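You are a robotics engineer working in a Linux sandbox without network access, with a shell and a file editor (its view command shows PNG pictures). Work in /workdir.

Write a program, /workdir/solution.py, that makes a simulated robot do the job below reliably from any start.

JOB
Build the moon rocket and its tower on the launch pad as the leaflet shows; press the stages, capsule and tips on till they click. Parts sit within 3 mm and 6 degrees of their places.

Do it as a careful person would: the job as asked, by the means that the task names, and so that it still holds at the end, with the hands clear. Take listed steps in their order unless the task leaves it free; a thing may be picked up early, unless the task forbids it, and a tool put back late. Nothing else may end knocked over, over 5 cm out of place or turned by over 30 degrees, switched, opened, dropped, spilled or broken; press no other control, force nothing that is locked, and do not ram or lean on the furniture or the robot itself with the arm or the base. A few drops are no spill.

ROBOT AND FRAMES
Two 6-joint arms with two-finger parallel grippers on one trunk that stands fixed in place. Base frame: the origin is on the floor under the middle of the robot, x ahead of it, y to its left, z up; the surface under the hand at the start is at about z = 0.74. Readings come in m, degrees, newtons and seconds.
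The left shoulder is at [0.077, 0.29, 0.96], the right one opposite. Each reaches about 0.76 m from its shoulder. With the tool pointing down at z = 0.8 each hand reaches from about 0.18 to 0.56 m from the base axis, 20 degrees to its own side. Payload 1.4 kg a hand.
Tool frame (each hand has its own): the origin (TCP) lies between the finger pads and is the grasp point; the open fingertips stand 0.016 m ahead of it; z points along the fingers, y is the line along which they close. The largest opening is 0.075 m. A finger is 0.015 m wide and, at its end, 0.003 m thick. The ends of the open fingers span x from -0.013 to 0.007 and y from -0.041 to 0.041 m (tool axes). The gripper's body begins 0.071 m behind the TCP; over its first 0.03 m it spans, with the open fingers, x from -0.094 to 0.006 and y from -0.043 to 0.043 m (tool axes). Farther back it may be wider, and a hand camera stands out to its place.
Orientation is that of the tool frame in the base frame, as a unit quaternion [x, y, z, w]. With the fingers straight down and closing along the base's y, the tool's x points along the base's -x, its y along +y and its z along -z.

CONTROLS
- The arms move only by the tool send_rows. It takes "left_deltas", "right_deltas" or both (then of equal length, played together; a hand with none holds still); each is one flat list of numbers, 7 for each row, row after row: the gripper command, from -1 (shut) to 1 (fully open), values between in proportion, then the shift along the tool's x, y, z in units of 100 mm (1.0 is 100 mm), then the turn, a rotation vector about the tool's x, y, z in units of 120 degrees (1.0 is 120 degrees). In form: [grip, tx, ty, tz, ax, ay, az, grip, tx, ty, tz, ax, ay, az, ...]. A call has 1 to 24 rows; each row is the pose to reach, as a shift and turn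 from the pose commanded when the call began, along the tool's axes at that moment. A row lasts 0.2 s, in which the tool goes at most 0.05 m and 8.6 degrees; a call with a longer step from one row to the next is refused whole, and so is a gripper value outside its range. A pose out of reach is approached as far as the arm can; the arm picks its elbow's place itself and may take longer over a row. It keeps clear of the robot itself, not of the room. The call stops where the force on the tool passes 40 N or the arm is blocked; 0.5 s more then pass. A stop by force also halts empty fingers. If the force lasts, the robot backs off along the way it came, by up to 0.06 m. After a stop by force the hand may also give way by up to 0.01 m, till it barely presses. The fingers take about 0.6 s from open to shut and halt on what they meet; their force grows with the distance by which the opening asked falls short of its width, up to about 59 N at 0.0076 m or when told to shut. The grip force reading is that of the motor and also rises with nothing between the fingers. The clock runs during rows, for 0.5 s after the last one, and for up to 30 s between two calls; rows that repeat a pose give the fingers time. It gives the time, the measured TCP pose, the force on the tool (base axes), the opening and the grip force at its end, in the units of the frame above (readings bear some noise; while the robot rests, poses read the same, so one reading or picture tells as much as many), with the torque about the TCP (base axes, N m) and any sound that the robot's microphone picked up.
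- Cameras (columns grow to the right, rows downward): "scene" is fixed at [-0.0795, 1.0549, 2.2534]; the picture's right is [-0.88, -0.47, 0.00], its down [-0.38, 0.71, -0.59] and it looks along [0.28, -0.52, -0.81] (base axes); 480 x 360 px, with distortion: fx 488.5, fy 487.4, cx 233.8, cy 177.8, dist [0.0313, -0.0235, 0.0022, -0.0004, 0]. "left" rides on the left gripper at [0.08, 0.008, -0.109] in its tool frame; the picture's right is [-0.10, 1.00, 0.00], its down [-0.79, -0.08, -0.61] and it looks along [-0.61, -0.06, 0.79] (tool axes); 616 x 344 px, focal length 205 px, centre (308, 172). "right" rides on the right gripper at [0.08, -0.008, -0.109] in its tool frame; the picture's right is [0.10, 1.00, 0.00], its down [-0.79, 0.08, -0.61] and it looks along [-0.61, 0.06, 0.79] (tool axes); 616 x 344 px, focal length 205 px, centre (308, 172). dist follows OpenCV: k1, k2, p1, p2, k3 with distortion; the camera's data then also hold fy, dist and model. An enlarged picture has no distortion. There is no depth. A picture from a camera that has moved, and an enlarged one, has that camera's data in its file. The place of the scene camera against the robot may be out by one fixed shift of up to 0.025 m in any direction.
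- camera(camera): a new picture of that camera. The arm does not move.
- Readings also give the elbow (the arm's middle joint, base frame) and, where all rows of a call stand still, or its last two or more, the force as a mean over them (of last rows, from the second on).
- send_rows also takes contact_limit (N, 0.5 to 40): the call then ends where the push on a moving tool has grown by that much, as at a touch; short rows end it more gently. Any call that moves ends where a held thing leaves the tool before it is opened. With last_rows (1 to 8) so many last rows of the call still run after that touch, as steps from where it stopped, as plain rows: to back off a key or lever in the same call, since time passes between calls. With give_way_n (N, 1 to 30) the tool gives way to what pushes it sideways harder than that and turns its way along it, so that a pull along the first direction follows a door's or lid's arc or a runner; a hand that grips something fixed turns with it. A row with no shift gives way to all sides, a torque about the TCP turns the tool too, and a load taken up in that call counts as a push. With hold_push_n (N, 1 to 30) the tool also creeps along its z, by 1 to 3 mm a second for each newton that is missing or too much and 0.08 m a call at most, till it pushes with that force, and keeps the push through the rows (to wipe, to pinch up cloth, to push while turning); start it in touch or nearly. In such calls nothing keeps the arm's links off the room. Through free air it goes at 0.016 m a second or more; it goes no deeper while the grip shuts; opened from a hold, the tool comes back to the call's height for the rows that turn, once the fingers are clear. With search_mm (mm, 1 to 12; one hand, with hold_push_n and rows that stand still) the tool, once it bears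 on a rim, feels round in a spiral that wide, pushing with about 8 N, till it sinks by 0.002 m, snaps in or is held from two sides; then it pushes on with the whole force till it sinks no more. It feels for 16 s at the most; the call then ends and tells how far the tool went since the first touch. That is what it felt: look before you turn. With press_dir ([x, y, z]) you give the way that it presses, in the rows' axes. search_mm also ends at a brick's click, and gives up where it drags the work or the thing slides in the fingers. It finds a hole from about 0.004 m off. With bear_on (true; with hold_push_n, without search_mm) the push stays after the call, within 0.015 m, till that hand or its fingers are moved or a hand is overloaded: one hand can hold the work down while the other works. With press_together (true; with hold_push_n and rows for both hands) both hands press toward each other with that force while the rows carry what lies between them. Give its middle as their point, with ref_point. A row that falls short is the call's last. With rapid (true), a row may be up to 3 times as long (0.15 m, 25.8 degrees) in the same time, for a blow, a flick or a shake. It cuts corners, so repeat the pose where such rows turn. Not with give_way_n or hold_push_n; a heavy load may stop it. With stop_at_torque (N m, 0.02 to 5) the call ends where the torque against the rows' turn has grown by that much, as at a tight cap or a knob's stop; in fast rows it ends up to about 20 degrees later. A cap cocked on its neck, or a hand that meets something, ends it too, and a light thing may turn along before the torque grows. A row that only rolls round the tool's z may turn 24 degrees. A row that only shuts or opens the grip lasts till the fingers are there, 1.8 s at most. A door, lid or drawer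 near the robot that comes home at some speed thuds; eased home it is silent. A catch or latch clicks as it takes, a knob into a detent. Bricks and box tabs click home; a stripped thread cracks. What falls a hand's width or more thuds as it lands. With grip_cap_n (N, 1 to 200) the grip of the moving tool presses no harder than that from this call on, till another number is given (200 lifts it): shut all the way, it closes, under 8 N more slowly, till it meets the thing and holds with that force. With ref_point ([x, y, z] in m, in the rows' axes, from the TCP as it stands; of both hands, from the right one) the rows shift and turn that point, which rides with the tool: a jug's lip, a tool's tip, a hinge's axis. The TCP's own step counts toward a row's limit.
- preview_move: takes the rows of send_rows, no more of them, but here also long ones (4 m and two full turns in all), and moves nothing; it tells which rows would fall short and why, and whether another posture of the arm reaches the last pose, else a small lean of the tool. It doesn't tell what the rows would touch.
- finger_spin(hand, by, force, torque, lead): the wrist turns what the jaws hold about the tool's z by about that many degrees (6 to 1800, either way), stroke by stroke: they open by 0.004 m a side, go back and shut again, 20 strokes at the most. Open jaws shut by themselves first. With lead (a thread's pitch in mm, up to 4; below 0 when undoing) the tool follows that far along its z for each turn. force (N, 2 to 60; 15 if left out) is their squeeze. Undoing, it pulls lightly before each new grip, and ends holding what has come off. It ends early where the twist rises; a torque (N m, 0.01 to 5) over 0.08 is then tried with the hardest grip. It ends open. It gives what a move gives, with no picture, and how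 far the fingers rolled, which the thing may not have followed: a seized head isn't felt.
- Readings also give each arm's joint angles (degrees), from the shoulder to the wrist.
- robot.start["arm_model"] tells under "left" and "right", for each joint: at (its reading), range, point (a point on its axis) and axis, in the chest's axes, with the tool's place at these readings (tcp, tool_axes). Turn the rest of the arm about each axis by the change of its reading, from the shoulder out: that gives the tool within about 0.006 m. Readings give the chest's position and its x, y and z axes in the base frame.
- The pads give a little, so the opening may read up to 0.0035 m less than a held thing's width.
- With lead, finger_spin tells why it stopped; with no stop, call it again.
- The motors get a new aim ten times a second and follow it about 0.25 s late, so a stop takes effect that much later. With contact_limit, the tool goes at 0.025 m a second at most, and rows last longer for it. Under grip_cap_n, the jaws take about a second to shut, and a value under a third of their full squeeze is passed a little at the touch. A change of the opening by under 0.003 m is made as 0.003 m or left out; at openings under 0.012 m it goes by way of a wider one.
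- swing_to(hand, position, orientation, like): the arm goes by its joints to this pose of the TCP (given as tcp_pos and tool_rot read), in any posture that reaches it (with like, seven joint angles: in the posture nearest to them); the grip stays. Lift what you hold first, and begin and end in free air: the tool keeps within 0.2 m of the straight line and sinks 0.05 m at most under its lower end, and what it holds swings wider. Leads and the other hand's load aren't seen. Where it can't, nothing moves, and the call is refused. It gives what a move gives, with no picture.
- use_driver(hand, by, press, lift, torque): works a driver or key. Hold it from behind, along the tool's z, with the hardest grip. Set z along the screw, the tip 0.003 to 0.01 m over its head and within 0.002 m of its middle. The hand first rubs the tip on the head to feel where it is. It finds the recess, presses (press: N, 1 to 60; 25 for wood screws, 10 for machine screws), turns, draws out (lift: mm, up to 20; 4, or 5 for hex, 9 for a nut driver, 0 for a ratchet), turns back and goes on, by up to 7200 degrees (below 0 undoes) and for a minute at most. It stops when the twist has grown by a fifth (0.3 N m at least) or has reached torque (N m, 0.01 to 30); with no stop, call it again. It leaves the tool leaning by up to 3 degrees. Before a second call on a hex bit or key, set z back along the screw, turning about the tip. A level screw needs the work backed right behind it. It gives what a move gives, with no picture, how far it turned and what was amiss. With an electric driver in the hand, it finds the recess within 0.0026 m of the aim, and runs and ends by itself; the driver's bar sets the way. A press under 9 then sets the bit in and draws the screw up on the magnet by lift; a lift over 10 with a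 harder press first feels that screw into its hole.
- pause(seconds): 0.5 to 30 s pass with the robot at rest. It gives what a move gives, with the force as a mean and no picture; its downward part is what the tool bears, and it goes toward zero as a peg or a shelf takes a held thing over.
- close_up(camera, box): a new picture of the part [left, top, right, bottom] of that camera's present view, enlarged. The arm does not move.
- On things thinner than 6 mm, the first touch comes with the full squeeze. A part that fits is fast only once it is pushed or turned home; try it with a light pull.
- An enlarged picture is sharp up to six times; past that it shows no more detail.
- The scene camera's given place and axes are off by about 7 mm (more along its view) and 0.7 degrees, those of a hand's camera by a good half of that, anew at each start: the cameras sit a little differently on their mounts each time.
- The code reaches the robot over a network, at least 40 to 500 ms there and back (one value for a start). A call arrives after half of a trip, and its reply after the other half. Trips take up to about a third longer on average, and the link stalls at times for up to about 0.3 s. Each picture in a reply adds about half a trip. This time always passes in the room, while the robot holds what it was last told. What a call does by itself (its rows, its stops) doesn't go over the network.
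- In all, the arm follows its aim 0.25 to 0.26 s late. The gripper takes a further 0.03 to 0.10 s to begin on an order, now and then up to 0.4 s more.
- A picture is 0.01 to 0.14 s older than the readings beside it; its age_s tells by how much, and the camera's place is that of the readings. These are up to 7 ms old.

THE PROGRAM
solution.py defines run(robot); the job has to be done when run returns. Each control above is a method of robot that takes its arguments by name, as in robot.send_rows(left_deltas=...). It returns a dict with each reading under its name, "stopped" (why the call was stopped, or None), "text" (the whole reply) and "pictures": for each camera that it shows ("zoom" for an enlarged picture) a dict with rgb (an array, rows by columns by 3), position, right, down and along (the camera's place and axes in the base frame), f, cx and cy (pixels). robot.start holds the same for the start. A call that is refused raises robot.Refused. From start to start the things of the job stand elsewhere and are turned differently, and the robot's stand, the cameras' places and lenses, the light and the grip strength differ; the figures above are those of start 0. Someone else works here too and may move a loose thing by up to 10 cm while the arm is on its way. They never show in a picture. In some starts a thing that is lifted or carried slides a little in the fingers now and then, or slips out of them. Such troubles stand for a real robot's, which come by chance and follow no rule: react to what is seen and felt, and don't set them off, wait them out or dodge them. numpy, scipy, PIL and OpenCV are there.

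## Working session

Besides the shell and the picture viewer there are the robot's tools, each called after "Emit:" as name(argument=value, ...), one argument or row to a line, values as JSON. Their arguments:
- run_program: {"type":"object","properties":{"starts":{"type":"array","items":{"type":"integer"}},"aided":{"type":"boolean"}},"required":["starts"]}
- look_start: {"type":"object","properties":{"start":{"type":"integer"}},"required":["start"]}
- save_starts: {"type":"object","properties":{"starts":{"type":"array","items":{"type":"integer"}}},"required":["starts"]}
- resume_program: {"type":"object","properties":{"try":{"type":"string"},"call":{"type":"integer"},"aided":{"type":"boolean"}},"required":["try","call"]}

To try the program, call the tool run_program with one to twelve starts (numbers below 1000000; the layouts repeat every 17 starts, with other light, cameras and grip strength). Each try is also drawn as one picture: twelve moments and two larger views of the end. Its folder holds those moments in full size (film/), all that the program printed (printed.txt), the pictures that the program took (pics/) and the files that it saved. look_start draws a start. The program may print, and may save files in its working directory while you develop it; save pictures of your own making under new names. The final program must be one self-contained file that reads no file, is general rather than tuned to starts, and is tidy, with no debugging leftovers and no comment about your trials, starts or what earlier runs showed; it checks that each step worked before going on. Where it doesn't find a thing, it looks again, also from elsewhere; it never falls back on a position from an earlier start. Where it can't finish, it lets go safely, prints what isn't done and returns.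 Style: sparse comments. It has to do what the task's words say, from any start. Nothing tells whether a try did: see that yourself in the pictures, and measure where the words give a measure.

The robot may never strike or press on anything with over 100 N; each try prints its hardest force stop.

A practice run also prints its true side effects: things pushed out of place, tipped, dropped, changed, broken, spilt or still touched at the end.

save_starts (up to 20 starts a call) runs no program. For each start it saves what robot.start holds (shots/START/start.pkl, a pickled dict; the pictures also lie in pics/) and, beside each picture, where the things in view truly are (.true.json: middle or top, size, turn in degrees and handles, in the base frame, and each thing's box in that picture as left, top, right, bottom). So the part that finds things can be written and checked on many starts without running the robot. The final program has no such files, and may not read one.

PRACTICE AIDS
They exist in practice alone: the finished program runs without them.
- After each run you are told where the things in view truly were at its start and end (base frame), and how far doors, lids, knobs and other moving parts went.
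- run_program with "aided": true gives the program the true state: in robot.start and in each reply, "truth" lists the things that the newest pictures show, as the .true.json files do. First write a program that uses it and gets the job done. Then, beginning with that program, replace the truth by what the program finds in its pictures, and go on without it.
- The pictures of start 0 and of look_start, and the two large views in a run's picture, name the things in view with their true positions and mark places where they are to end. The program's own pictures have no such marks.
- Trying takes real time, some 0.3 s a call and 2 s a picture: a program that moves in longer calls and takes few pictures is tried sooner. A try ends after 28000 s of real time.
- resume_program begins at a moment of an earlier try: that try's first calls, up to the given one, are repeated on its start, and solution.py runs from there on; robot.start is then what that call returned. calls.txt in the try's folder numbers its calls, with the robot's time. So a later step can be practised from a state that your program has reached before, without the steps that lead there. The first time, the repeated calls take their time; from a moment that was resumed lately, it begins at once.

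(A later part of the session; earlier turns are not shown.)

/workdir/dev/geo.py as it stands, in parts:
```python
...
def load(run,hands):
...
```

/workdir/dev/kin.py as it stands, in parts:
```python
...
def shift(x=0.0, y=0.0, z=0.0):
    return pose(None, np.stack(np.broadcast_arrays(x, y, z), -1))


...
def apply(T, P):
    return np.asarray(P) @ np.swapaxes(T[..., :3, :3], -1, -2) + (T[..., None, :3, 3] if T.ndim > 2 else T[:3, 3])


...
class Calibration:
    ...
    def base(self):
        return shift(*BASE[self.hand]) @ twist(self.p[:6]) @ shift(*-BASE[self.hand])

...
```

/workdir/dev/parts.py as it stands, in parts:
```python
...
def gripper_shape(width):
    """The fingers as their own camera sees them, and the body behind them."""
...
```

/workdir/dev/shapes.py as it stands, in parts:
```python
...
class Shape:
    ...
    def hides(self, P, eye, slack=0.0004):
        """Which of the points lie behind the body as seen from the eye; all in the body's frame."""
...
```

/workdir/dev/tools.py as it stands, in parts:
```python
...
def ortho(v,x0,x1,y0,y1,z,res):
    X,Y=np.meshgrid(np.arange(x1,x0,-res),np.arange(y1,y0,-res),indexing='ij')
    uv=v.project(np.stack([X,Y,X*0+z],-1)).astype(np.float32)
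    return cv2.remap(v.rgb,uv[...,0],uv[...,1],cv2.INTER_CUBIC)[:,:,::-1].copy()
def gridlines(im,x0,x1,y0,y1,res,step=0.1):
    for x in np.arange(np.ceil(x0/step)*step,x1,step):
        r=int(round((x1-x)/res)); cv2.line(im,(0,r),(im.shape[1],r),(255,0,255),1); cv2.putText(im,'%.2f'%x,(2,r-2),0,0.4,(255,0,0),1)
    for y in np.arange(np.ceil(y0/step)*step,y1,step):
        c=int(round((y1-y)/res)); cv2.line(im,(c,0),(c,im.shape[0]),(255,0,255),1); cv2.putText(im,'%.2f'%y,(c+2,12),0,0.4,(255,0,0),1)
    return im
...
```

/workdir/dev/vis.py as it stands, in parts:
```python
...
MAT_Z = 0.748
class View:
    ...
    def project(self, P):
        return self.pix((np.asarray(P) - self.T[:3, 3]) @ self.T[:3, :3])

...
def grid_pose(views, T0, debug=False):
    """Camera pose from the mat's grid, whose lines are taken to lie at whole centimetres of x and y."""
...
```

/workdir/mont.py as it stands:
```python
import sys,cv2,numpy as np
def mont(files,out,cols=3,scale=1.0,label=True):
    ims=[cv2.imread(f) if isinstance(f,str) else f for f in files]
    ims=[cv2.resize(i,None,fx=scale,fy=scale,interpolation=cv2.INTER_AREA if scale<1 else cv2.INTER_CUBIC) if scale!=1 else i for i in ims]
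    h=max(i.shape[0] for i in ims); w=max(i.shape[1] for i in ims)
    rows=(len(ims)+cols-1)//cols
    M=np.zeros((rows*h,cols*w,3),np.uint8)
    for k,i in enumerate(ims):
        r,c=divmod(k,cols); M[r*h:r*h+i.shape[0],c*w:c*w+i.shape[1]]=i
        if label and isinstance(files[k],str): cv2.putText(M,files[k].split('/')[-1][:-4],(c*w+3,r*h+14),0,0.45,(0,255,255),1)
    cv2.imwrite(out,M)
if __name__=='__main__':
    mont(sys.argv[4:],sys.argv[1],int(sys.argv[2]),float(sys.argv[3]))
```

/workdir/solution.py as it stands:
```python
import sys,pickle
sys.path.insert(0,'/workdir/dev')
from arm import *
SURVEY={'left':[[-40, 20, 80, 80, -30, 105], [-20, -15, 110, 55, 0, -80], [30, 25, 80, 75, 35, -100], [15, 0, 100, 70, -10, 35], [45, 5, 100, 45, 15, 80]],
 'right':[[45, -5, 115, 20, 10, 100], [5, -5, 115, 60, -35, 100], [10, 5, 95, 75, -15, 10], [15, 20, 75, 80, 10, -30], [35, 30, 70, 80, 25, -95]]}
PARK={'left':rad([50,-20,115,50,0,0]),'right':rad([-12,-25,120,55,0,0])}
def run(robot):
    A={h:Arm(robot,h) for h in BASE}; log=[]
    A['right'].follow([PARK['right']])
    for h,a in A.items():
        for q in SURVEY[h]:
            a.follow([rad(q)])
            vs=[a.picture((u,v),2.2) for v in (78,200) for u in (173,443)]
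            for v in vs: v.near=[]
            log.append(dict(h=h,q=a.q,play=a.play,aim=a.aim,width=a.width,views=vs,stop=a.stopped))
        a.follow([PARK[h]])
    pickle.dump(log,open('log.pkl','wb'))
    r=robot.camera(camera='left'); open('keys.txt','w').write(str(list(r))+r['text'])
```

View /workdir/pics/a.png

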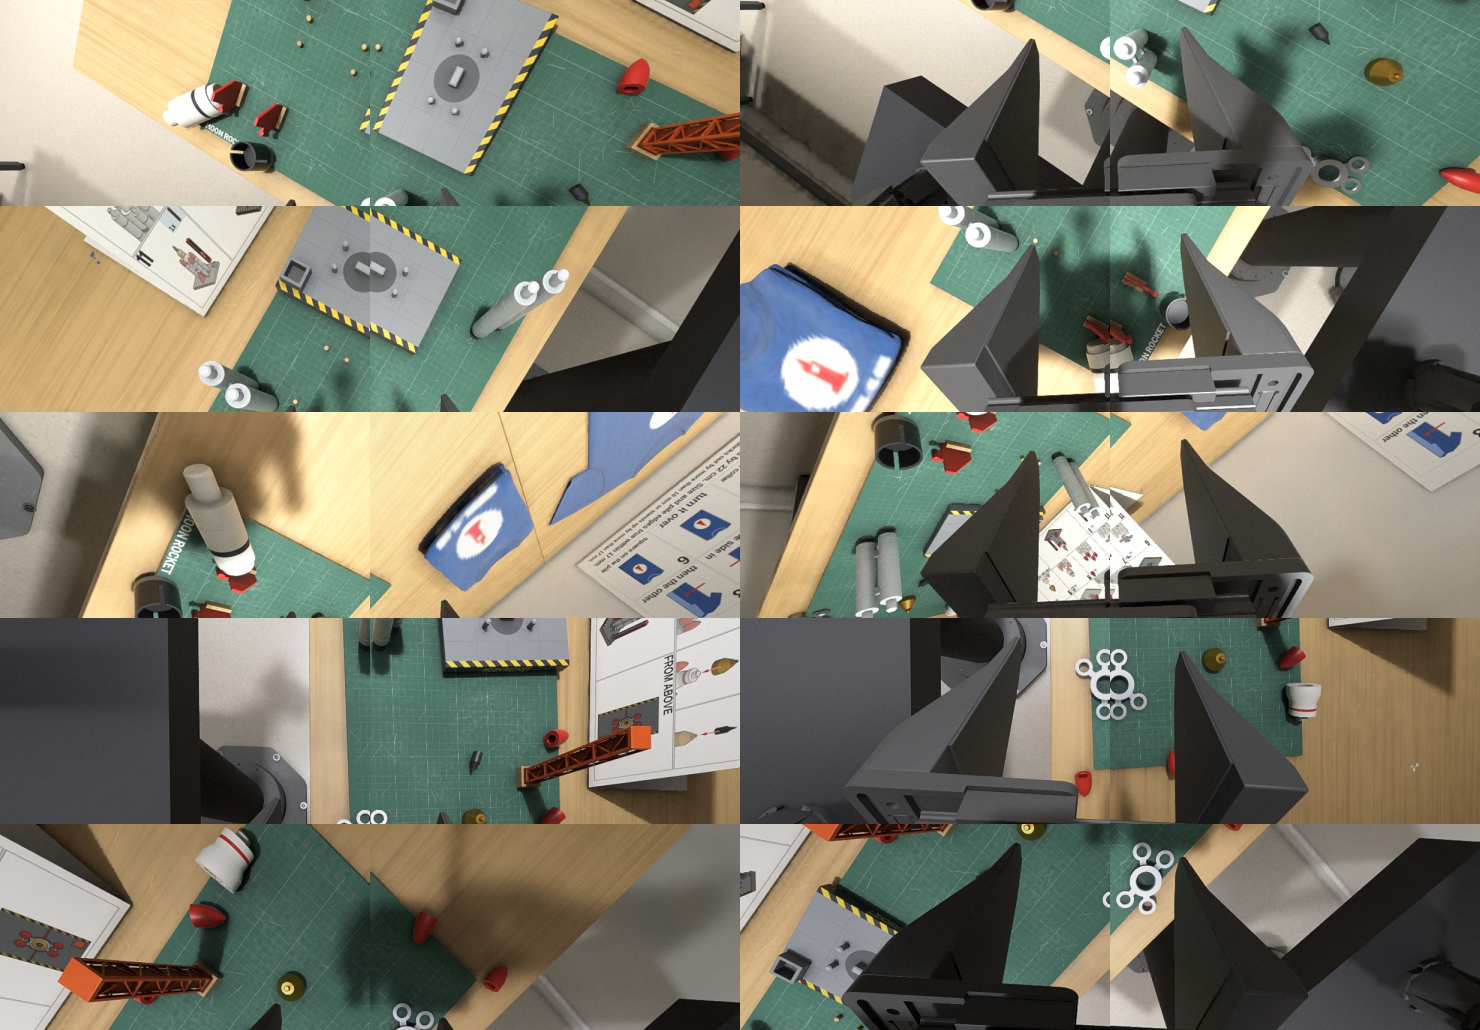

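```bash
cd /workdir/dev; cat > t3.py <<'E'
from tools import *
from arm import *
import json
S=pickle.load(open('survey.pkl','rb'))
L,cals=S[17]
X,Y=np.meshgrid(np.arange(0.78,0.18,-0.01),np.arange(0.74,-0.5,-0.01),indexing='ij')
P=np.stack([X,Y,X*0+0.76],-1).reshape(-1,3)
cnt=np.zeros(len(P))
for x in L:
    seen=np.zeros(len(P),bool)
    for v in x['views']:
        uv=v.project(P); Pc=apply(inv(v.T),P)
        ok=(uv>0).all(1)&(uv<(v.w,v.h)).all(1)&(Pc[:,2]>0)&(norm(Pc,axis=1)<0.55)
        G=v.T@inv(MOUNT[x['h']])
        ok&=~gripper_shape(0.075).hides(apply(inv(G),P),MOUNT[x['h']][:3,3],-0.002)
        seen|=ok
    cnt+=seen
    print(x['h'],x['views'][0].T[:3,3].round(2),x['views'][0].T[:3,2].round(2))
c=cnt.reshape(X.shape).astype(int)
pts=set()
for s in range(17):
    for t in json.load(open(f'../shots/{s}/pics/000_scene.true.json'))['things']:
        pts.add((int(round((0.78-t['centre'][0])/0.02)),int(round((0.74-t['centre'][1])/0.01))))
for i in range(0,len(c),2):
    print('%.2f'%X[i,0],''.join((' abcdefghij'[k] if k else '!') if (i//2,j) in pts else str(k) for j,k in enumerate(c[i])))
for s in S:
    print(s,[(cal.base()@np.array([0.4,0,0.75,1]))[:3].round(4)*1000 for cal in S[s][1].values()],[deg(cal.p[5]).round(2) for cal in S[s][1].values()],[(cal.p[:3]*1000).round(1) for cal in S[s][1].values()])
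E
python3 t3.py
```

```text
left [0.47 0.13 1.16] [-0.3   0.09 -0.95]
left [0.24 0.11 1.13] [ 0.72  0.32 -0.61]
left [0.49 0.37 1.15] [-0.07 -0.   -1.  ]
left [0.24 0.44 1.12] [ 0.62 -0.17 -0.77]
left [0.27 0.63 1.07] [ 0.77 -0.4  -0.5 ]
right [0.25 0.03 1.11] [ 0.85 -0.19 -0.5 ]
right [ 0.32 -0.16  1.15] [ 0.12 -0.02 -0.99]
right [ 0.23 -0.24  1.1 ] [ 0.65  0.25 -0.72]
right [ 0.33 -0.31  1.11] [ 0.52  0.35 -0.78]
right [ 0.47 -0.19  1.12] [-0.21  0.16 -0.96]
0.78 0000000000000111111111111111111111111111111111111111111000000000001111111111111111111111000000000000000000000000000000000000
0.76 0000000000111111111111111111111111111111111111111111111100000000111111111111111111111111110000000000000000000000000000000000
0.74 0000000001111111111111111111111111111111111111111111111111000011111111111112222211111111111000000000000111111111100000000000
0.72 00000012222222222111111111111111111111111111111111111111111011111111112222222222221111111a2220000000000111111111111111110000
0.70 111112222222222222222222221111111111111111111111111111111112111112222222b22222222233b233333333211100000111111111111111111111
0.68 1111222222222222222222222222222111111111111111111111111111223322222222222223333333444333333333322111111221111111111111111111
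0.66 1111111111112222222222222222223333221111111111111a11111223344443333333344d4444d55554444333c33d444332111221111111111111111111
0.64 11111111111111222333222222b22333c33c33222222211111b222345555555e444455555444d555555566f654d444444433211111111111111111111111
0.62 111111111111222222223222222b23333333333322222333334444455555555555555555e5566ff6666666e555544d4d444c210a11111111111111111111
0.60 11111111222222222b222211111b33333c3333334333444e555554e55e555ee6666555555666777gf6655555e5554d44444b211211111111111111112111
0.58 11111222222222222222221111112222b2cc44333444444455555544444e5666666f555f6f77776666666665e55555d44332222b22111111111112222221
0.56 1112222222222222222b222111a223333332334444dd4d444455544d44445666666665e5ee7g77766ff665e5555ee55433b2222b222211a1112222222222
0.54 1222222222222222222b222122b3333334333444444444444dd444444455555555e5566e556677777g66555555e554444422b222b2222212222222222222
0.52 1122222222222222222222223233334443333333344444444433344445555e5e55666655d455ef7g7g6ffee55554444d4d32222222223333222222222222
0.50 11122222222222222222222333c44444d4444444444d45554333334d455e5555666666665455e555455555f5544444d44c322bb223c333c3322222222222
0.48 11111222222222222222222344dd444444d4444dd444d4434444333d445e5e56f6ff666666555554444466655444444443c2223333333333333222222211
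0.46 11111122222222222222222c34444444444444444d444433444443333d55556666666666666654444e55ee6655e44444d3323cc3333c3333333332221111
0.44 1111111122222222222b222333444444d44444445555544444444333346667766666555666654ee555e5555e666f6e554454444333333333333333211111
0.42 11111111112222222222b22b3334d4444445e55e555e4444455555d4445g7777666776666f655555555e55555e555665555444d333c33333333c22222111
0.40 111111111112222222b222223333cd45e555e555e5555544455555544456677g88777766f6655555e5555555555ee55444d4443333333333332222222221
0.38 0000111111111222222222223c4444e55555e5e55e5d44445e55555444f6f678888777e5555555555555555555e555554d44d43333333333222222222222
0.36 00000001111111222222222bb444d4dee55e55e544d444445555555545666667888886655e45e55555e555555e55e555555544c33333333222b222222222
0.34 000000000001a11122222222334444445555e44444444445e55555554566f66gg8877765544d5e55555e5e55e555554d4555544dcc333222222222222221
0.32 00000000000000011122b2223cd4d4444d54444444433c35555555e565666667g77777g6444444555ee5e555e5e54444455e5443333222b2222222222111
0.30 000000000!000000000222233334444444444444444333c45555e55ef55666676666777544d444455e555555554444444555543332222222222b22221111
0.28 00000000000000000000012333334444444d44444433333445555556655666566666e6e5444443c33444d44333333c334444433222222222222222211111
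0.26 0000000000000000000000122233334444444444443333444455e5566e56655666e544444cc3333333443222222222223344322222222222222222111111
0.24 00000000000000000000!00122222234333333333222223333344445555555545554444443333333c33c3322222222222221111111111111111111111111
0.22 0000000000000000000000011111111113333333222222333333444443344333433333332222222222222222111111112111111111111111111111111111
0.20 0000000000000000000000011111111111122332222222333333344433233332233322222222222222222222221111101111111111111111111111111111
0.18 0000000000000000000000000000000000000110012222333333333322233222122222222222222222222222222110001111111111111111111111111110
17 [array([418.3,  -4.6, 752.9]), array([407.8, -13.7, 752.8])] [np.float64(-1.46), np.float64(-2.12)] [array([22.3,  4.1, -3.3]), array([-6.4, -0.7, -2.5])]
18 [array([410.7,  -5.5, 754.7]), array([406.6,  -3.9, 751.1])] [np.float64(-0.18), np.float64(-0.18)] [array([ 8.4, -3.8, -1.6]), array([ 3.5, -2.7, -2.3])]
19 [array([372.5,  -0.5, 754.7]), array([405.5,  -3. , 755.4])] [np.float64(0.18), np.float64(-0.29)] [array([-31.7,  -2.1,   0.1]), array([-0.2, -1.7, -2.1])]
20 [array([398.7,   3.9, 753.9]), array([396.1,  -0.4, 753.3])] [np.float64(0.64), np.float64(0.02)] [array([-8. , -0.1, -1.4]), array([-6.4, -0.4, -0.9])]
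24 [array([381.2,   5.5, 748.8]), array([383.9,  13.8, 753.6])] [np.float64(1.16), np.float64(1.72)] [array([-26.9,  -2. ,  -4. ]), array([-11.4,   3.1,  -4.7])]
25 [array([407.5,  -2.1, 751.6]), array([404.3,  -4.1, 753.1])] [np.float64(-0.22), np.float64(-0.32)] [array([ 6.2, -0.8, -2.3]), array([-0.3, -1.9, -1.2])]
```

```bash
cd /workdir/dev; cat > t3.py <<'E'
from tools import *
from arm import *
S=pickle.load(open('survey.pkl','rb'))
L,cals=S[19]
ims=[]
for i in (0,1,2,5,6,7):
    acc=None
    for v in L[i]['views'][::-1]:
        o=ortho(v,0.25,0.7,-0.2,0.35,MAT_Z,0.0012)
        acc=o if acc is None else np.where(o.any(2,keepdims=True),o,acc)
    ims.append(gridlines(np.ascontiguousarray(acc),0.25,0.7,-0.2,0.35,0.0012))
mont(ims,'../pics/a.png',3)
for x in L:
    o=grid_pose(x['views'],x['views'][0].T)
    print(x['h'],o and (o[1]['share'].round(2),o[1]['n'],o[1]['phase'],o[1]['contrast']))
E
python3 t3.py
```

```text
left (np.float64(0.98), 6980, array([0, 3]), array([5.64, 1.  ], dtype=float32))
left (np.float64(0.95), 5996, array([0, 1]), array([4.61, 1.04], dtype=float32))
left (np.float64(0.98), 6641, array([0, 1]), array([5.33, 1.03], dtype=float32))
left (np.float64(0.95), 5499, array([0, 3]), array([5.36, 1.  ], dtype=float32))
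left (np.float64(0.4), 1951, array([1, 3]), array([2.36, 2.33], dtype=float32))
right (np.float64(0.97), 5987, array([0, 3]), array([3.  , 1.01], dtype=float32))
right (np.float64(0.97), 6273, array([0, 3]), array([4.47, 1.11], dtype=float32))
right (np.float64(0.96), 5527, array([0, 3]), array([3.35, 1.26], dtype=float32))
right (np.float64(0.93), 5279, array([0, 3]), array([4.36, 1.12], dtype=float32))
right (np.float64(0.92), 5232, array([0, 3]), array([5.73, 1.25], dtype=float32))
```

View /workdir/pics/a.png

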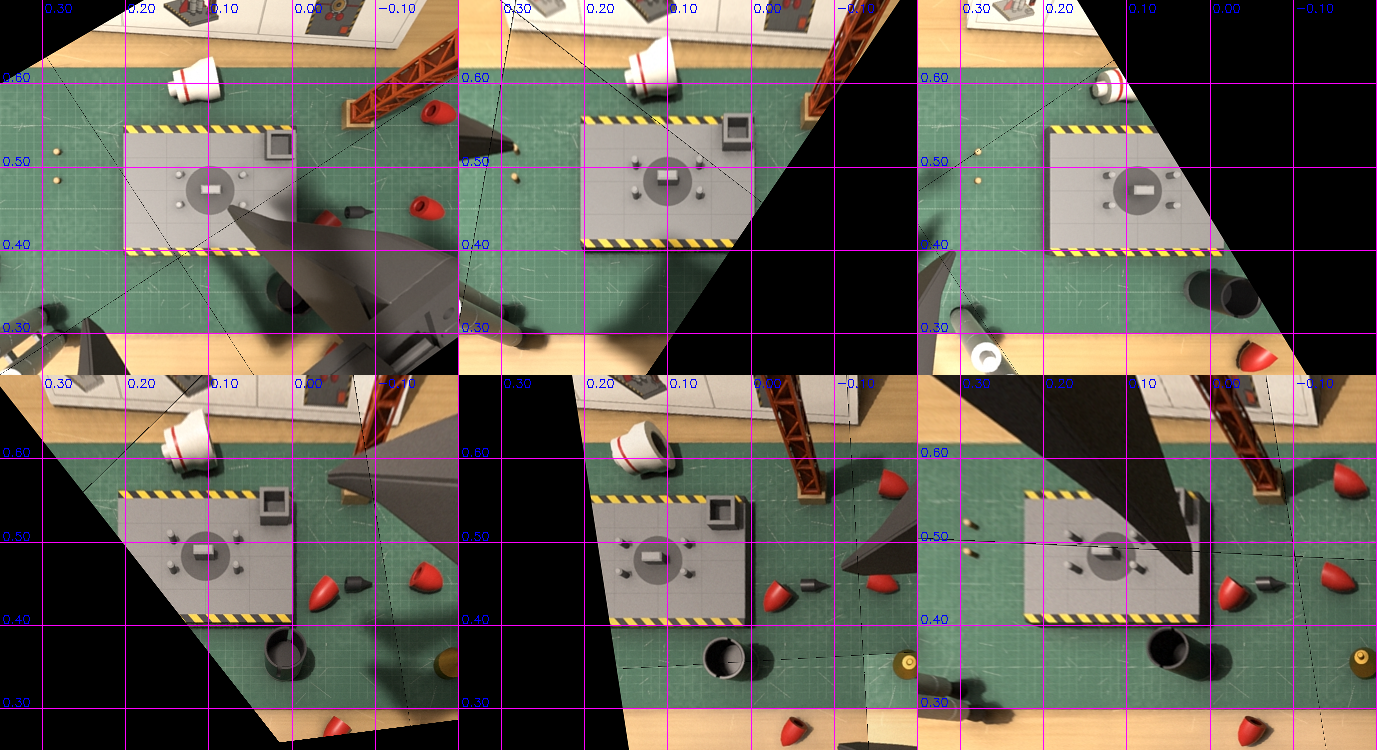

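```bash
cd /workdir/dev; cat > t3.py <<'E'
from tools import *
from arm import *
SURVEY={'left':[[-40, 20, 80, 80, -30, 105], [-20, -15, 110, 55, 0, -80], [30, 25, 80, 75, 35, -100], [15, 0, 100, 70, -10, 35]],
 'right':[[45, -5, 115, 20, 10, 100], [5, -5, 115, 60, -35, 100], [10, 5, 95, 75, -15, 10], [15, 20, 75, 80, 10, -30], [35, 30, 70, 80, 25, -95]]}
X,Y=np.meshgrid(np.arange(0.74,0.20,-0.02),np.arange(0.70,-0.46,-0.02),indexing='ij')
P=np.stack([X,Y,X*0+0.76],-1).reshape(-1,3)
g=gripper_shape(0.075)
def seen(h,q):
    G=fk(h,rad(q)); C=G@MOUNT[h]; Pc=apply(inv(C),P); uv=Pc[:,:2]/np.maximum(Pc[:,2:],.01)*205+(308,172)
    ok=(uv>(48,15)).all(1)&(uv<(568,265)).all(1)&(norm(Pc,axis=1)<0.52)
    ok[ok]=~g.hides(apply(inv(G),P[ok]),MOUNT[h][:3,3],-0.004)
    return ok
cnt=sum(seen(h,q).astype(int) for h in SURVEY for q in SURVEY[h])
for h in SURVEY: print([fk(h,rad(q))[:3,3].round(2) for q in SURVEY[h]])
mat=(P[:,0]>0.35)&(P[:,0]<0.6)&(P[:,1]>-0.22)&(P[:,1]<0.47)
rng=np.random.default_rng(0)
val=np.array([0,3,5,5.7,6,6,6,6,6,6,6,6,6,6,6])
for h in ('left','left','right'):
    best=[]
    Q=rng.integers([-10,-6,12,4,-8,-22],[14,9,25,17,9,23],(30000,6))*5
    T=fk(h,rad(Q)); B=T@shift(-0.09,0,-0.07); C=T@MOUNT[h]
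    ok=(T[:,2,3]>0.98)&(T[:,2,3]<1.06)&(T[:,0,3]<0.5)&(T[:,0,3]>0.25)&(B[:,2,3]>1)&(C[:,2,3]>1.03)&(T[:,1,3]>-0.36)&(C[:,1,3]>-0.4)&(B[:,1,3]>-0.4)&(SIDE[h]*T[:,1,3]>0.1)&(C[:,2,2]<-0.6)
    for q in Q[ok][:4000]:
        s=seen(h,q); best.append((val[cnt+s].sum()+0.6*min((s&mat).sum(),110),tuple(q.tolist()),(s&mat).sum()))
    best.sort(reverse=True); print(h,best[:3]); q=best[0][1]; cnt=cnt+seen(h,q); print(fk(h,rad(q))[:3,3],(fk(h,rad(q))@MOUNT[h])[:3,2:].T)
    for r in cnt.reshape(X.shape)[::2]: print(''.join(map(str,r)))
E
python3 t3.py
```

```text
[array([0.42, 0.15, 1.03]), array([0.34, 0.15, 1.04]), array([0.46, 0.38, 1.01]), array([0.31, 0.42, 1.  ])]
[array([0.36, 0.02, 1.04]), array([ 0.33, -0.14,  1.01]), array([ 0.32, -0.2 ,  1.  ]), array([ 0.4 , -0.26,  1.01]), array([ 0.46, -0.16,  1.  ])]
left [(np.float64(7442.6), (20, 30, 60, 80, 0, -40), np.int64(85)), (np.float64(7419.5), (25, 25, 70, 75, -5, -30), np.int64(75)), (np.float64(7405.3), (-5, 15, 90, 75, -40, 110), np.int64(80))]
[0.45 0.41 1.01] [[ 0.48  0.54 -0.69]
 [ 0.39  0.34  1.1 ]]
0000011111122222222222211110000111222111111000000000000000
0001111221112222222222221100012222222221111110000011111100
0011222222222222222222222111222222222222233332100011111111
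0001222222222222222222332222233333444444444334311011111111
0111112111133333334444234444544555555555555543322221111121
0112222211222234444554334444454444467655555433322222222222
1111122221223444444333333344555544444445544443222223333222
1111112222334444443222333334544454333344534333222333333331
2222222222234444334333444444566554334444455554443333333222
2222222222223444444333444444467654445555555554443333322222
1112222222223444433332444444465665444455555554454332222222
1111111222222233333322344444555544444445543333343322222222
1111111111112223333222333444443343333333222222221111111111
0111111110001111233222333332201112222222221111001111111100
left [(np.float64(7896.400000000001), (15, 30, 75, 65, -25, 100), np.int64(33)), (np.float64(7881.3), (25, 30, 65, 80, -10, 100), np.int64(78)), (np.float64(7876.6), (20, 20, 85, 50, -20, 110), np.int64(30))]
[0.46 0.52 0.98] [[ 0.06 -0.19 -0.98]
 [ 0.46  0.54  1.12]]
1111122222233322222222211110000111222111111000000000000000
1112222332223222222222221100012222222221111110000011111100
1122333333332222222222222111222222222222233332100011111111
1112333333222222222222332222233333444444444334311011111111
1222223211133333334444234444544555555555555543322221111121
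1223333322333345444554334444454444467655555433322222222222
2222233332334555444333333344555544444445544443222223333222
2222223333445555443222333334544454333344534333222333333331
3333333333345555434333444444566554334444455554443333333222
3333333332223444444333444444467654445555555554443333322222
2223333333323444433332444444465665444455555554454332222222
2222222333333233333322344444555544444445543333343322222222
2222222222223333333222333444443343333333222222221111111111
1222222221112222333222333332201112222222221111001111111100
right [(np.float64(8344.6), (30, 30, 75, 75, 40, -75), np.int64(39)), (np.float64(8312.4), (25, 0, 115, 30, 30, -110), np.int64(63)), (np.float64(8312.199999999999), (5, 25, 75, 70, 5, -80), np.int64(84))]
[ 0.47 -0.22  1.01] [[ 0.11  0.01 -0.99]
 [ 0.45 -0.22  1.14]]
1111122222233322222222211110000111222112222111111111111110
1112222332223222222222221100012222222221112221111122222211
1122333333332222222222222111222222222222233333211122222222
1112333333222222222222332222233333444444444334312122222222
1222223211133333334444234444544555555555555554433332222232
1223333322333345444554334444454444467655566544433333333333
2222233332334555444333333344555544444445555554333334444333
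2222223333445555443222333334544454333344535444333444444442
3333333333345555434333444444566554334444455665553334444333
3333333332223444444333444444467654445555555554443344433333
2223333333323444433332444444465665444455555554454443333333
2222222333333233333322344444555544444445543333344433333333
2222222222223333333222333444443343333333222222222222222222
1222222221112222333222333332201112222222221111012222222211
```

```bash
cd /workdir; python3 - <<'E'
import re
s=open('solution.py').read()
a=s.index('SURVEY=');b=s.index('PARK=')
s=s[:a]+"""SURVEY={'left':[[15, 0, 100, 70, -10, 35],[-40, 20, 80, 80, -30, 105],[25, 30, 65, 80, -10, 100],[20, 30, 60, 80, 0, -40], [30, 25, 80, 75, 35, -100], [-20, -15, 110, 55, 0, -80]],
 'right':[[10, 5, 95, 75, -15, 10], [5, -5, 115, 60, -35, 100], [45, -5, 115, 20, 10, 100], [15, 20, 75, 80, 10, -30], [35, 30, 70, 80, 25, -95],[5, 25, 75, 70, 5, -80]]}
"""+s[b:]
s=s[:s.index("    r=robot.camera")]
open('solution.py','w').write(s)
import sys; sys.path.insert(0,'dev')
from arm import *
exec(s[s.index('SURVEY='):s.index('def run')])
P=np.array([[0,0.04,0.017],[0,-0.04,0.017],[-0.094,0.043,-0.066],[-0.094,-0.043,-0.066],[0.1,0,-0.11]])
for h in SURVEY:
    Q=np.vstack([PARK[h],rad(SURVEY[h]),PARK[h]])
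    for a,b in zip(Q,Q[1:]):
        W=apply(fk(h,np.linspace(a,b,30)),P); print(h,W.min((0,1)).round(3),W.max((0,1)).round(3))
E
```

```text
left [0.147 0.339 0.978] [0.407 0.573 1.132]
left [0.206 0.048 0.978] [0.462 0.464 1.172]
left [0.307 0.048 0.979] [0.51  0.619 1.171]
left [0.3   0.319 0.974] [0.524 0.619 1.125]
left [0.36  0.31  0.976] [0.523 0.511 1.155]
left [0.241 0.083 0.991] [0.501 0.499 1.162]
left [0.147 0.083 1.001] [0.4   0.573 1.139]
right [ 0.156 -0.402  0.977] [ 0.411 -0.16   1.112]
right [ 0.213 -0.279  0.975] [ 0.416 -0.123  1.162]
right [ 0.238 -0.261  0.97 ] [0.41  0.062 1.162]
right [ 0.238 -0.314  0.974] [0.492 0.062 1.121]
right [ 0.318 -0.316  0.982] [ 0.492 -0.041  1.141]
right [ 0.352 -0.413  0.958] [ 0.523 -0.041  1.141]
right [ 0.156 -0.424  0.958] [ 0.522 -0.219  1.119]
```

Emit:
run_program(
  starts=[0,1,2,3,4,5,6,7,8],
)

```text
start 0: the program ran to its end; ended at 58 s after 63 calls; force stops 0; side effects: none; picture: runs/013_start0/film.png
truly, at the start (base frame, m): launch pad middle [0.565, 0.186, 0.764], turned 5.0 degrees; tail unit middle [0.343, 0.381, 0.772], turned -170.0 degrees; tail fin middle [0.406, 0.377, 0.775], turned -88.0 degrees; short booster pair middle [0.386, 0.156, 0.816], turned -35.0 degrees; tail fin middle [0.404, 0.452, 0.775], turned -87.0 degrees; short booster pair middle [0.598, 0.411, 0.816], turned -99.0 degrees; booster yoke middle [0.372, -0.157, 0.755], turned -66.0 degrees; launch tower middle [0.609, -0.052, 0.833], turned -88.0 degrees; first stage middle [0.36, 0.505, 0.77], turned -134.0 degrees; red booster tip middle [0.34, -0.307, 0.751], turned -85.0 degrees; red booster tip middle [0.642, -0.12, 0.759], turned -95.0 degrees; red booster tip middle [0.659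, 0.011, 0.759], turned -23.0 degrees; red booster tip middle [0.457, -0.273, 0.759], turned 168.0 degrees; second stage middle [0.657, -0.186, 0.768], turned -68.0 degrees; crew capsule middle [0.52, -0.119, 0.765], turned 49.0 degrees; nose spike middle [0.521, -0.032, 0.755], turned -18.0 degrees
truly, at the end (base frame, m): launch pad middle [0.565, 0.186, 0.764], turned 5.0 degrees; tail unit middle [0.343, 0.381, 0.772], turned -170.0 degrees; tail fin middle [0.406, 0.377, 0.775], turned -88.0 degrees; short booster pair middle [0.386, 0.156, 0.816], turned -35.0 degrees; tail fin middle [0.404, 0.452, 0.775], turned -87.0 degrees; short booster pair middle [0.598, 0.411, 0.816], turned -99.0 degrees; booster yoke middle [0.372, -0.157, 0.755], turned -66.0 degrees; launch tower middle [0.609, -0.052, 0.833], turned -88.0 degrees; first stage middle [0.36, 0.505, 0.77], turned -134.0 degrees; red booster tip middle [0.34, -0.307, 0.751], turned -85.0 degrees; red booster tip middle [0.642, -0.12, 0.759], turned -95.0 degrees; red booster tip middle [0.659, 0.011, 0.759], turned -23.0 degrees; red booster tip middle [0.457, -0.273, 0.759], turned 168.0 degrees; second stage middle [0.657, -0.186, 0.768], turned -68.0 degrees; crew capsule middle [0.52, -0.119, 0.765], turned 49.0 degrees; nose spike middle [0.521, -0.032, 0.755], turned -18.0 degrees

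start 1: the program ran to its end; ended at 63 s after 63 calls; force stops 0; side effects: none; picture: runs/013_start1/film.png
truly, at the start (base frame, m): launch pad middle [0.422, 0.15, 0.764], turned -90.0 degrees; tail unit middle [0.308, 0.283, 0.772], turned -93.0 degrees; tail fin middle [0.322, 0.41, 0.775], turned -90.0 degrees; short booster pair middle [0.399, 0.34, 0.816], turned 21.0 degrees; tail fin middle [0.322, 0.485, 0.775], turned -90.0 degrees; short booster pair middle [0.494, 0.415, 0.816], turned -11.0 degrees; booster yoke middle [0.275, 0.059, 0.755], turned 142.0 degrees; launch tower middle [0.512, -0.025, 0.833], turned -90.0 degrees; first stage middle [0.404, 0.459, 0.77], turned -170.0 degrees; red booster tip middle [0.535, 0.029, 0.759], turned -7.0 degrees; red booster tip middle [0.462, -0.108, 0.759], turned 142.0 degrees; red booster tip middle [0.528, 0.127, 0.759], turned -120.0 degrees; red booster tip middle [0.275, -0.105, 0.759], turned 153.0 degrees; second stage middle [0.511, -0.233, 0.768], turned -35.0 degrees; crew capsule middle [0.262, 0.166, 0.765], turned -108.0 degrees; nose spike middle [0.324, -0.085, 0.755], turned -27.0 degrees
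truly, at the end (base frame, m): launch pad middle [0.422, 0.15, 0.764], turned -90.0 degrees; tail unit middle [0.308, 0.283, 0.772], turned -93.0 degrees; tail fin middle [0.322, 0.41, 0.775], turned -90.0 degrees; short booster pair middle [0.399, 0.34, 0.816], turned 21.0 degrees; tail fin middle [0.322, 0.485, 0.775], turned -90.0 degrees; short booster pair middle [0.494, 0.415, 0.816], turned -11.0 degrees; booster yoke middle [0.275, 0.059, 0.755], turned 142.0 degrees; launch tower middle [0.512, -0.025, 0.833], turned -90.0 degrees; first stage middle [0.404, 0.459, 0.77], turned -170.0 degrees; red booster tip middle [0.535, 0.029, 0.759], turned -7.0 degrees; red booster tip middle [0.462, -0.108, 0.759], turned 142.0 degrees; red booster tip middle [0.528, 0.127, 0.759], turned -120.0 degrees; red booster tip middle [0.275, -0.105, 0.759], turned 153.0 degrees; second stage middle [0.511, -0.233, 0.768], turned -35.0 degrees; crew capsule middle [0.262, 0.166, 0.765], turned -108.0 degrees; nose spike middle [0.324, -0.085, 0.755], turned -27.0 degrees

start 2: the program ran to its end; ended at 57 s after 63 calls; force stops 0; side effects: none; picture: runs/013_start2/film.png
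truly, at the start (base frame, m): launch pad middle [0.48, 0.104, 0.764], turned -90.0 degrees; tail unit middle [0.364, 0.014, 0.772], turned 73.0 degrees; tail fin middle [0.379, 0.363, 0.775], turned -90.0 degrees; short booster pair middle [0.317, 0.294, 0.816], turned -52.0 degrees; tail fin middle [0.379, 0.438, 0.775], turned -90.0 degrees; short booster pair middle [0.596, 0.469, 0.816], turned 175.0 degrees; booster yoke middle [0.347, -0.302, 0.754], turned -45.0 degrees; launch tower middle [0.57, -0.071, 0.833], turned -90.0 degrees; first stage middle [0.379, 0.494, 0.77], turned 56.0 degrees; red booster tip middle [0.279, -0.045, 0.751], turned 144.0 degrees; red booster tip middle [0.437, -0.028, 0.759], turned 114.0 degrees; red booster tip middle [0.457, -0.155, 0.759], turned -95.0 degrees; red booster tip middle [0.569, -0.169, 0.759], turned -38.0 degrees; second stage middle [0.601, 0.124, 0.768], turned 31.0 degrees; crew capsule middle [0.362, -0.184, 0.765], turned -149.0 degrees; nose spike middle [0.455, -0.074, 0.755], turned 2.0 degrees
truly, at the end (base frame, m): launch pad middle [0.48, 0.104, 0.764], turned -90.0 degrees; tail unit middle [0.364, 0.014, 0.772], turned 73.0 degrees; tail fin middle [0.379, 0.363, 0.775], turned -90.0 degrees; short booster pair middle [0.317, 0.294, 0.816], turned -52.0 degrees; tail fin middle [0.379, 0.438, 0.775], turned -90.0 degrees; short booster pair middle [0.596, 0.469, 0.816], turned 175.0 degrees; booster yoke middle [0.347, -0.302, 0.754], turned -45.0 degrees; launch tower middle [0.57, -0.071, 0.833], turned -90.0 degrees; first stage middle [0.379, 0.494, 0.77], turned 56.0 degrees; red booster tip middle [0.279, -0.045, 0.751], turned 144.0 degrees; red booster tip middle [0.437, -0.028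, 0.759], turned 114.0 degrees; red booster tip middle [0.457, -0.155, 0.759], turned -95.0 degrees; red booster tip middle [0.569, -0.169, 0.759], turned -38.0 degrees; second stage middle [0.601, 0.124, 0.768], turned 31.0 degrees; crew capsule middle [0.362, -0.184, 0.765], turned -149.0 degrees; nose spike middle [0.455, -0.074, 0.755], turned 2.0 degrees

start 3: the program ran to its end; ended at 72 s after 63 calls; force stops 0; side effects: none; picture: runs/013_start3/film.png
truly, at the start (base frame, m): launch pad middle [0.48, 0.071, 0.764], turned 171.0 degrees; tail unit middle [0.317, 0.29, 0.772], turned -132.0 degrees; tail fin middle [0.376, 0.36, 0.775], turned -90.0 degrees; short booster pair middle [0.542, 0.237, 0.816], turned 95.0 degrees; tail fin middle [0.376, 0.435, 0.775], turned -90.0 degrees; short booster pair middle [0.328, 0.493, 0.816], turned -160.0 degrees; booster yoke middle [0.294, 0.005, 0.753], turned -107.0 degrees; launch tower middle [0.565, -0.075, 0.833], turned -90.0 degrees; first stage middle [0.558, 0.478, 0.77], turned -41.0 degrees; red booster tip middle [0.391, -0.065, 0.759], turned -128.0 degrees; red booster tip middle [0.455, -0.099, 0.759], turned 142.0 degrees; red booster tip middle [0.414, -0.154, 0.759], turned -127.0 degrees; red booster tip middle [0.576, -0.289, 0.759], turned -8.0 degrees; second stage middle [0.292, 0.179, 0.763], turned 137.0 degrees; crew capsule middle [0.492, -0.282, 0.765], turned -164.0 degrees; nose spike middle [0.354, -0.084, 0.755], turned 145.0 degrees
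truly, at the end (base frame, m): launch pad middle [0.48, 0.071, 0.764], turned 171.0 degrees; tail unit middle [0.317, 0.29, 0.772], turned -132.0 degrees; tail fin middle [0.376, 0.36, 0.775], turned -90.0 degrees; short booster pair middle [0.542, 0.237, 0.816], turned 95.0 degrees; tail fin middle [0.376, 0.435, 0.775], turned -90.0 degrees; short booster pair middle [0.328, 0.493, 0.816], turned -160.0 degrees; booster yoke middle [0.294, 0.005, 0.753], turned -107.0 degrees; launch tower middle [0.565, -0.075, 0.833], turned -90.0 degrees; first stage middle [0.558, 0.478, 0.77], turned -41.0 degrees; red booster tip middle [0.391, -0.065, 0.759], turned -128.0 degrees; red booster tip middle [0.455, -0.099, 0.759], turned 142.0 degrees; red booster tip middle [0.414, -0.154, 0.759], turned -127.0 degrees; red booster tip middle [0.576, -0.289, 0.759], turned -8.0 degrees; second stage middle [0.292, 0.179, 0.763], turned 137.0 degrees; crew capsule middle [0.492, -0.282, 0.765], turned -164.0 degrees; nose spike middle [0.354, -0.084, 0.755], turned 145.0 degrees

start 4: the program ran to its end; ended at 74 s after 63 calls; force stops 0; side effects: none; picture: runs/013_start4/film.png
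truly, at the start (base frame, m): launch pad middle [0.412, 0.013, 0.764], turned -12.0 degrees; tail unit middle [0.594, 0.13, 0.772], turned 108.0 degrees; tail fin middle [0.376, 0.251, 0.775], turned -90.0 degrees; short booster pair middle [0.321, 0.2, 0.816], turned 174.0 degrees; tail fin middle [0.376, 0.326, 0.775], turned -90.0 degrees; short booster pair middle [0.596, 0.272, 0.816], turned 177.0 degrees; booster yoke middle [0.315, -0.165, 0.755], turned 128.0 degrees; launch tower middle [0.569, -0.183, 0.833], turned -90.0 degrees; first stage middle [0.472, 0.342, 0.77], turned 157.0 degrees; red booster tip middle [0.455, -0.224, 0.759], turned -50.0 degrees; red booster tip middle [0.421, -0.406, 0.759], turned -43.0 degrees; red booster tip middle [0.621, -0.295, 0.759], turned 38.0 degrees; red booster tip middle [0.356, -0.399, 0.759], turned 172.0 degrees; second stage middle [0.586, 0.01, 0.768], turned -66.0 degrees; crew capsule middle [0.293, -0.407, 0.761], turned 125.0 degrees; nose spike middle [0.322, -0.355, 0.755], turned 169.0 degrees
truly, at the end (base frame, m): launch pad middle [0.412, 0.013, 0.764], turned -12.0 degrees; tail unit middle [0.594, 0.13, 0.772], turned 108.0 degrees; tail fin middle [0.376, 0.251, 0.775], turned -90.0 degrees; short booster pair middle [0.321, 0.2, 0.816], turned 174.0 degrees; tail fin middle [0.376, 0.326, 0.775], turned -90.0 degrees; short booster pair middle [0.596, 0.272, 0.816], turned 177.0 degrees; booster yoke middle [0.315, -0.165, 0.755], turned 128.0 degrees; launch tower middle [0.569, -0.183, 0.833], turned -90.0 degrees; first stage middle [0.472, 0.342, 0.77], turned 157.0 degrees; red booster tip middle [0.455, -0.224, 0.759], turned -50.0 degrees; red booster tip middle [0.421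, -0.406, 0.759], turned -43.0 degrees; red booster tip middle [0.621, -0.295, 0.759], turned 38.0 degrees; red booster tip middle [0.356, -0.399, 0.759], turned 172.0 degrees; second stage middle [0.586, 0.01, 0.768], turned -66.0 degrees; crew capsule middle [0.293, -0.407, 0.761], turned 125.0 degrees; nose spike middle [0.322, -0.355, 0.755], turned 169.0 degrees

start 5: the program ran to its end; ended at 54 s after 63 calls; force stops 0; side effects: none; picture: runs/013_start5/film.png
truly, at the start (base frame, m): launch pad middle [0.503, 0.145, 0.764], turned 165.0 degrees; tail unit middle [0.298, 0.219, 0.772], turned 88.0 degrees; tail fin middle [0.353, 0.42, 0.775], turned -89.0 degrees; short booster pair middle [0.365, 0.322, 0.816], turned -68.0 degrees; tail fin middle [0.351, 0.495, 0.775], turned -89.0 degrees; short booster pair middle [0.444, 0.416, 0.816], turned -134.0 degrees; booster yoke middle [0.332, -0.011, 0.755], turned -3.0 degrees; launch tower middle [0.552, -0.011, 0.833], turned -89.0 degrees; first stage middle [0.435, 0.546, 0.77], turned -179.0 degrees; red booster tip middle [0.276, -0.193, 0.751], turned -134.0 degrees; red booster tip middle [0.594, -0.145, 0.759], turned -138.0 degrees; red booster tip middle [0.539, -0.262, 0.751], turned -148.0 degrees; red booster tip middle [0.578, -0.204, 0.759], turned 149.0 degrees; second stage middle [0.519, -0.07, 0.768], turned -47.0 degrees; crew capsule middle [0.312, 0.102, 0.765], turned 71.0 degrees; nose spike middle [0.327, -0.253, 0.749], turned -3.0 degrees
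truly, at the end (base frame, m): launch pad middle [0.503, 0.145, 0.764], turned 165.0 degrees; tail unit middle [0.298, 0.219, 0.772], turned 88.0 degrees; tail fin middle [0.353, 0.42, 0.775], turned -89.0 degrees; short booster pair middle [0.365, 0.322, 0.816], turned -68.0 degrees; tail fin middle [0.351, 0.495, 0.775], turned -89.0 degrees; short booster pair middle [0.444, 0.416, 0.816], turned -134.0 degrees; booster yoke middle [0.332, -0.011, 0.755], turned -3.0 degrees; launch tower middle [0.552, -0.011, 0.833], turned -89.0 degrees; first stage middle [0.435, 0.546, 0.77], turned -179.0 degrees; red booster tip middle [0.276, -0.193, 0.751], turned -134.0 degrees; red booster tip middle [0.594, -0.145, 0.759], turned -138.0 degrees; red booster tip middle [0.539, -0.262, 0.751], turned -148.0 degrees; red booster tip middle [0.578, -0.204, 0.759], turned 149.0 degrees; second stage middle [0.519, -0.07, 0.768], turned -47.0 degrees; crew capsule middle [0.312, 0.102, 0.765], turned 71.0 degrees; nose spike middle [0.327, -0.253, 0.749], turned -3.0 degrees

start 6: the program ran to its end; ended at 69 s after 63 calls; force stops 0; side effects: none; picture: runs/013_start6/film.png
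truly, at the start (base frame, m): launch pad middle [0.475, 0.132, 0.764], turned -88.0 degrees; tail unit middle [0.241, 0.536, 0.77], turned 32.0 degrees; tail fin middle [0.322, 0.41, 0.775], turned -90.0 degrees; short booster pair middle [0.265, 0.22, 0.816], turned 168.0 degrees; tail fin middle [0.322, 0.485, 0.775], turned -90.0 degrees; short booster pair middle [0.301, 0.651, 0.752], turned -175.0 degrees; booster yoke middle [0.28, 0.041, 0.755], turned -90.0 degrees; launch tower middle [0.512, -0.025, 0.833], turned -90.0 degrees; first stage middle [0.47, 0.507, 0.77], turned 94.0 degrees; red booster tip middle [0.348, -0.211, 0.759], turned 136.0 degrees; red booster tip middle [0.519, -0.104, 0.759], turned -3.0 degrees; red booster tip middle [0.366, -0.017, 0.759], turned -116.0 degrees; red booster tip middle [0.233, -0.089, 0.751], turned 101.0 degrees; second stage middle [0.311, -0.074, 0.768], turned 148.0 degrees; crew capsule middle [0.237, -0.058, 0.761], turned 90.0 degrees; nose spike middle [0.395, -0.166, 0.755], turned -56.0 degrees
truly, at the end (base frame, m): launch pad middle [0.475, 0.132, 0.764], turned -88.0 degrees; tail unit middle [0.241, 0.536, 0.77], turned 32.0 degrees; tail fin middle [0.322, 0.41, 0.775], turned -90.0 degrees; short booster pair middle [0.265, 0.22, 0.816], turned 168.0 degrees; tail fin middle [0.322, 0.485, 0.775], turned -90.0 degrees; short booster pair middle [0.301, 0.651, 0.752], turned -175.0 degrees; booster yoke middle [0.28, 0.041, 0.755], turned -90.0 degrees; launch tower middle [0.512, -0.025, 0.833], turned -90.0 degrees; first stage middle [0.47, 0.507, 0.77], turned 94.0 degrees; red booster tip middle [0.348, -0.211, 0.759], turned 136.0 degrees; red booster tip middle [0.519, -0.104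, 0.759], turned -3.0 degrees; red booster tip middle [0.366, -0.017, 0.759], turned -116.0 degrees; red booster tip middle [0.233, -0.089, 0.751], turned 101.0 degrees; second stage middle [0.311, -0.074, 0.768], turned 148.0 degrees; crew capsule middle [0.237, -0.058, 0.761], turned 90.0 degrees; nose spike middle [0.395, -0.166, 0.755], turned -56.0 degrees

start 7: the program ran to its end; ended at 57 s after 63 calls; force stops 0; side effects: none; picture: runs/013_start7/film.png
truly, at the start (base frame, m): launch pad middle [0.463, 0.173, 0.764], turned -1.0 degrees; tail unit middle [0.351, 0.39, 0.772], turned -4.0 degrees; tail fin middle [0.414, 0.383, 0.775], turned -91.0 degrees; short booster pair middle [0.631, 0.238, 0.816], turned 172.0 degrees; tail fin middle [0.416, 0.458, 0.775], turned -91.0 degrees; short booster pair middle [0.347, 0.62, 0.752], turned 154.0 degrees; booster yoke middle [0.427, -0.086, 0.755], turned 141.0 degrees; launch tower middle [0.595, -0.056, 0.833], turned -91.0 degrees; first stage middle [0.589, 0.394, 0.77], turned 2.0 degrees; red booster tip middle [0.618, -0.25, 0.759], turned 50.0 degrees; red booster tip middle [0.596, -0.186, 0.759], turned -153.0 degrees; red booster tip middle [0.389, 0.045, 0.759], turned -95.0 degrees; red booster tip middle [0.401, -0.172, 0.759], turned -176.0 degrees; second stage middle [0.502, -0.231, 0.768], turned -119.0 degrees; crew capsule middle [0.664, -0.158, 0.762], turned 168.0 degrees; nose spike middle [0.377, -0.232, 0.755], turned 156.0 degrees
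truly, at the end (base frame, m): launch pad middle [0.463, 0.173, 0.764], turned -1.0 degrees; tail unit middle [0.351, 0.39, 0.772], turned -4.0 degrees; tail fin middle [0.414, 0.383, 0.775], turned -91.0 degrees; short booster pair middle [0.631, 0.238, 0.816], turned 172.0 degrees; tail fin middle [0.416, 0.458, 0.775], turned -91.0 degrees; short booster pair middle [0.347, 0.62, 0.752], turned 154.0 degrees; booster yoke middle [0.427, -0.086, 0.755], turned 141.0 degrees; launch tower middle [0.595, -0.056, 0.833], turned -91.0 degrees; first stage middle [0.589, 0.394, 0.77], turned 2.0 degrees; red booster tip middle [0.618, -0.25, 0.759], turned 50.0 degrees; red booster tip middle [0.596, -0.186, 0.759], turned -153.0 degrees; red booster tip middle [0.389, 0.045, 0.759], turned -95.0 degrees; red booster tip middle [0.401, -0.172, 0.759], turned -176.0 degrees; second stage middle [0.502, -0.231, 0.768], turned -119.0 degrees; crew capsule middle [0.664, -0.158, 0.762], turned 168.0 degrees; nose spike middle [0.377, -0.232, 0.755], turned 156.0 degrees

start 8: the program ran to its end; ended at 63 s after 63 calls; force stops 0; side effects: none; picture: runs/013_start8/film.png
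truly, at the start (base frame, m): launch pad middle [0.484, 0.076, 0.764], turned -3.0 degrees; tail unit middle [0.601, 0.202, 0.772], turned -107.0 degrees; tail fin middle [0.372, 0.31, 0.775], turned -90.0 degrees; short booster pair middle [0.331, 0.105, 0.816], turned 34.0 degrees; tail fin middle [0.372, 0.385, 0.775], turned -90.0 degrees; short booster pair middle [0.576, 0.416, 0.816], turned -114.0 degrees; booster yoke middle [0.315, -0.104, 0.755], turned -56.0 degrees; launch tower middle [0.562, -0.125, 0.833], turned -90.0 degrees; first stage middle [0.362, 0.461, 0.768], turned 92.0 degrees; red booster tip middle [0.425, -0.318, 0.759], turned -35.0 degrees; red booster tip middle [0.464, -0.332, 0.759], turned -131.0 degrees; red booster tip middle [0.268, 0.0, 0.751], turned -166.0 degrees; red booster tip middle [0.613, -0.045, 0.759], turned -119.0 degrees; second stage middle [0.335, -0.29, 0.768], turned -78.0 degrees; crew capsule middle [0.559, -0.242, 0.765], turned 42.0 degrees; nose spike middle [0.517, -0.05, 0.755], turned -14.0 degrees
truly, at the end (base frame, m): launch pad middle [0.484, 0.076, 0.764], turned -3.0 degrees; tail unit middle [0.601, 0.202, 0.772], turned -107.0 degrees; tail fin middle [0.372, 0.31, 0.775], turned -90.0 degrees; short booster pair middle [0.331, 0.105, 0.816], turned 34.0 degrees; tail fin middle [0.372, 0.385, 0.775], turned -90.0 degrees; short booster pair middle [0.576, 0.416, 0.816], turned -114.0 degrees; booster yoke middle [0.315, -0.104, 0.755], turned -56.0 degrees; launch tower middle [0.562, -0.125, 0.833], turned -90.0 degrees; first stage middle [0.362, 0.461, 0.768], turned 92.0 degrees; red booster tip middle [0.425, -0.318, 0.759], turned -35.0 degrees; red booster tip middle [0.464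, -0.332, 0.759], turned -131.0 degrees; red booster tip middle [0.268, 0.0, 0.751], turned -166.0 degrees; red booster tip middle [0.613, -0.045, 0.759], turned -119.0 degrees; second stage middle [0.335, -0.29, 0.768], turned -78.0 degrees; crew capsule middle [0.559, -0.242, 0.765], turned 42.0 degrees; nose spike middle [0.517, -0.05, 0.755], turned -14.0 degrees
```

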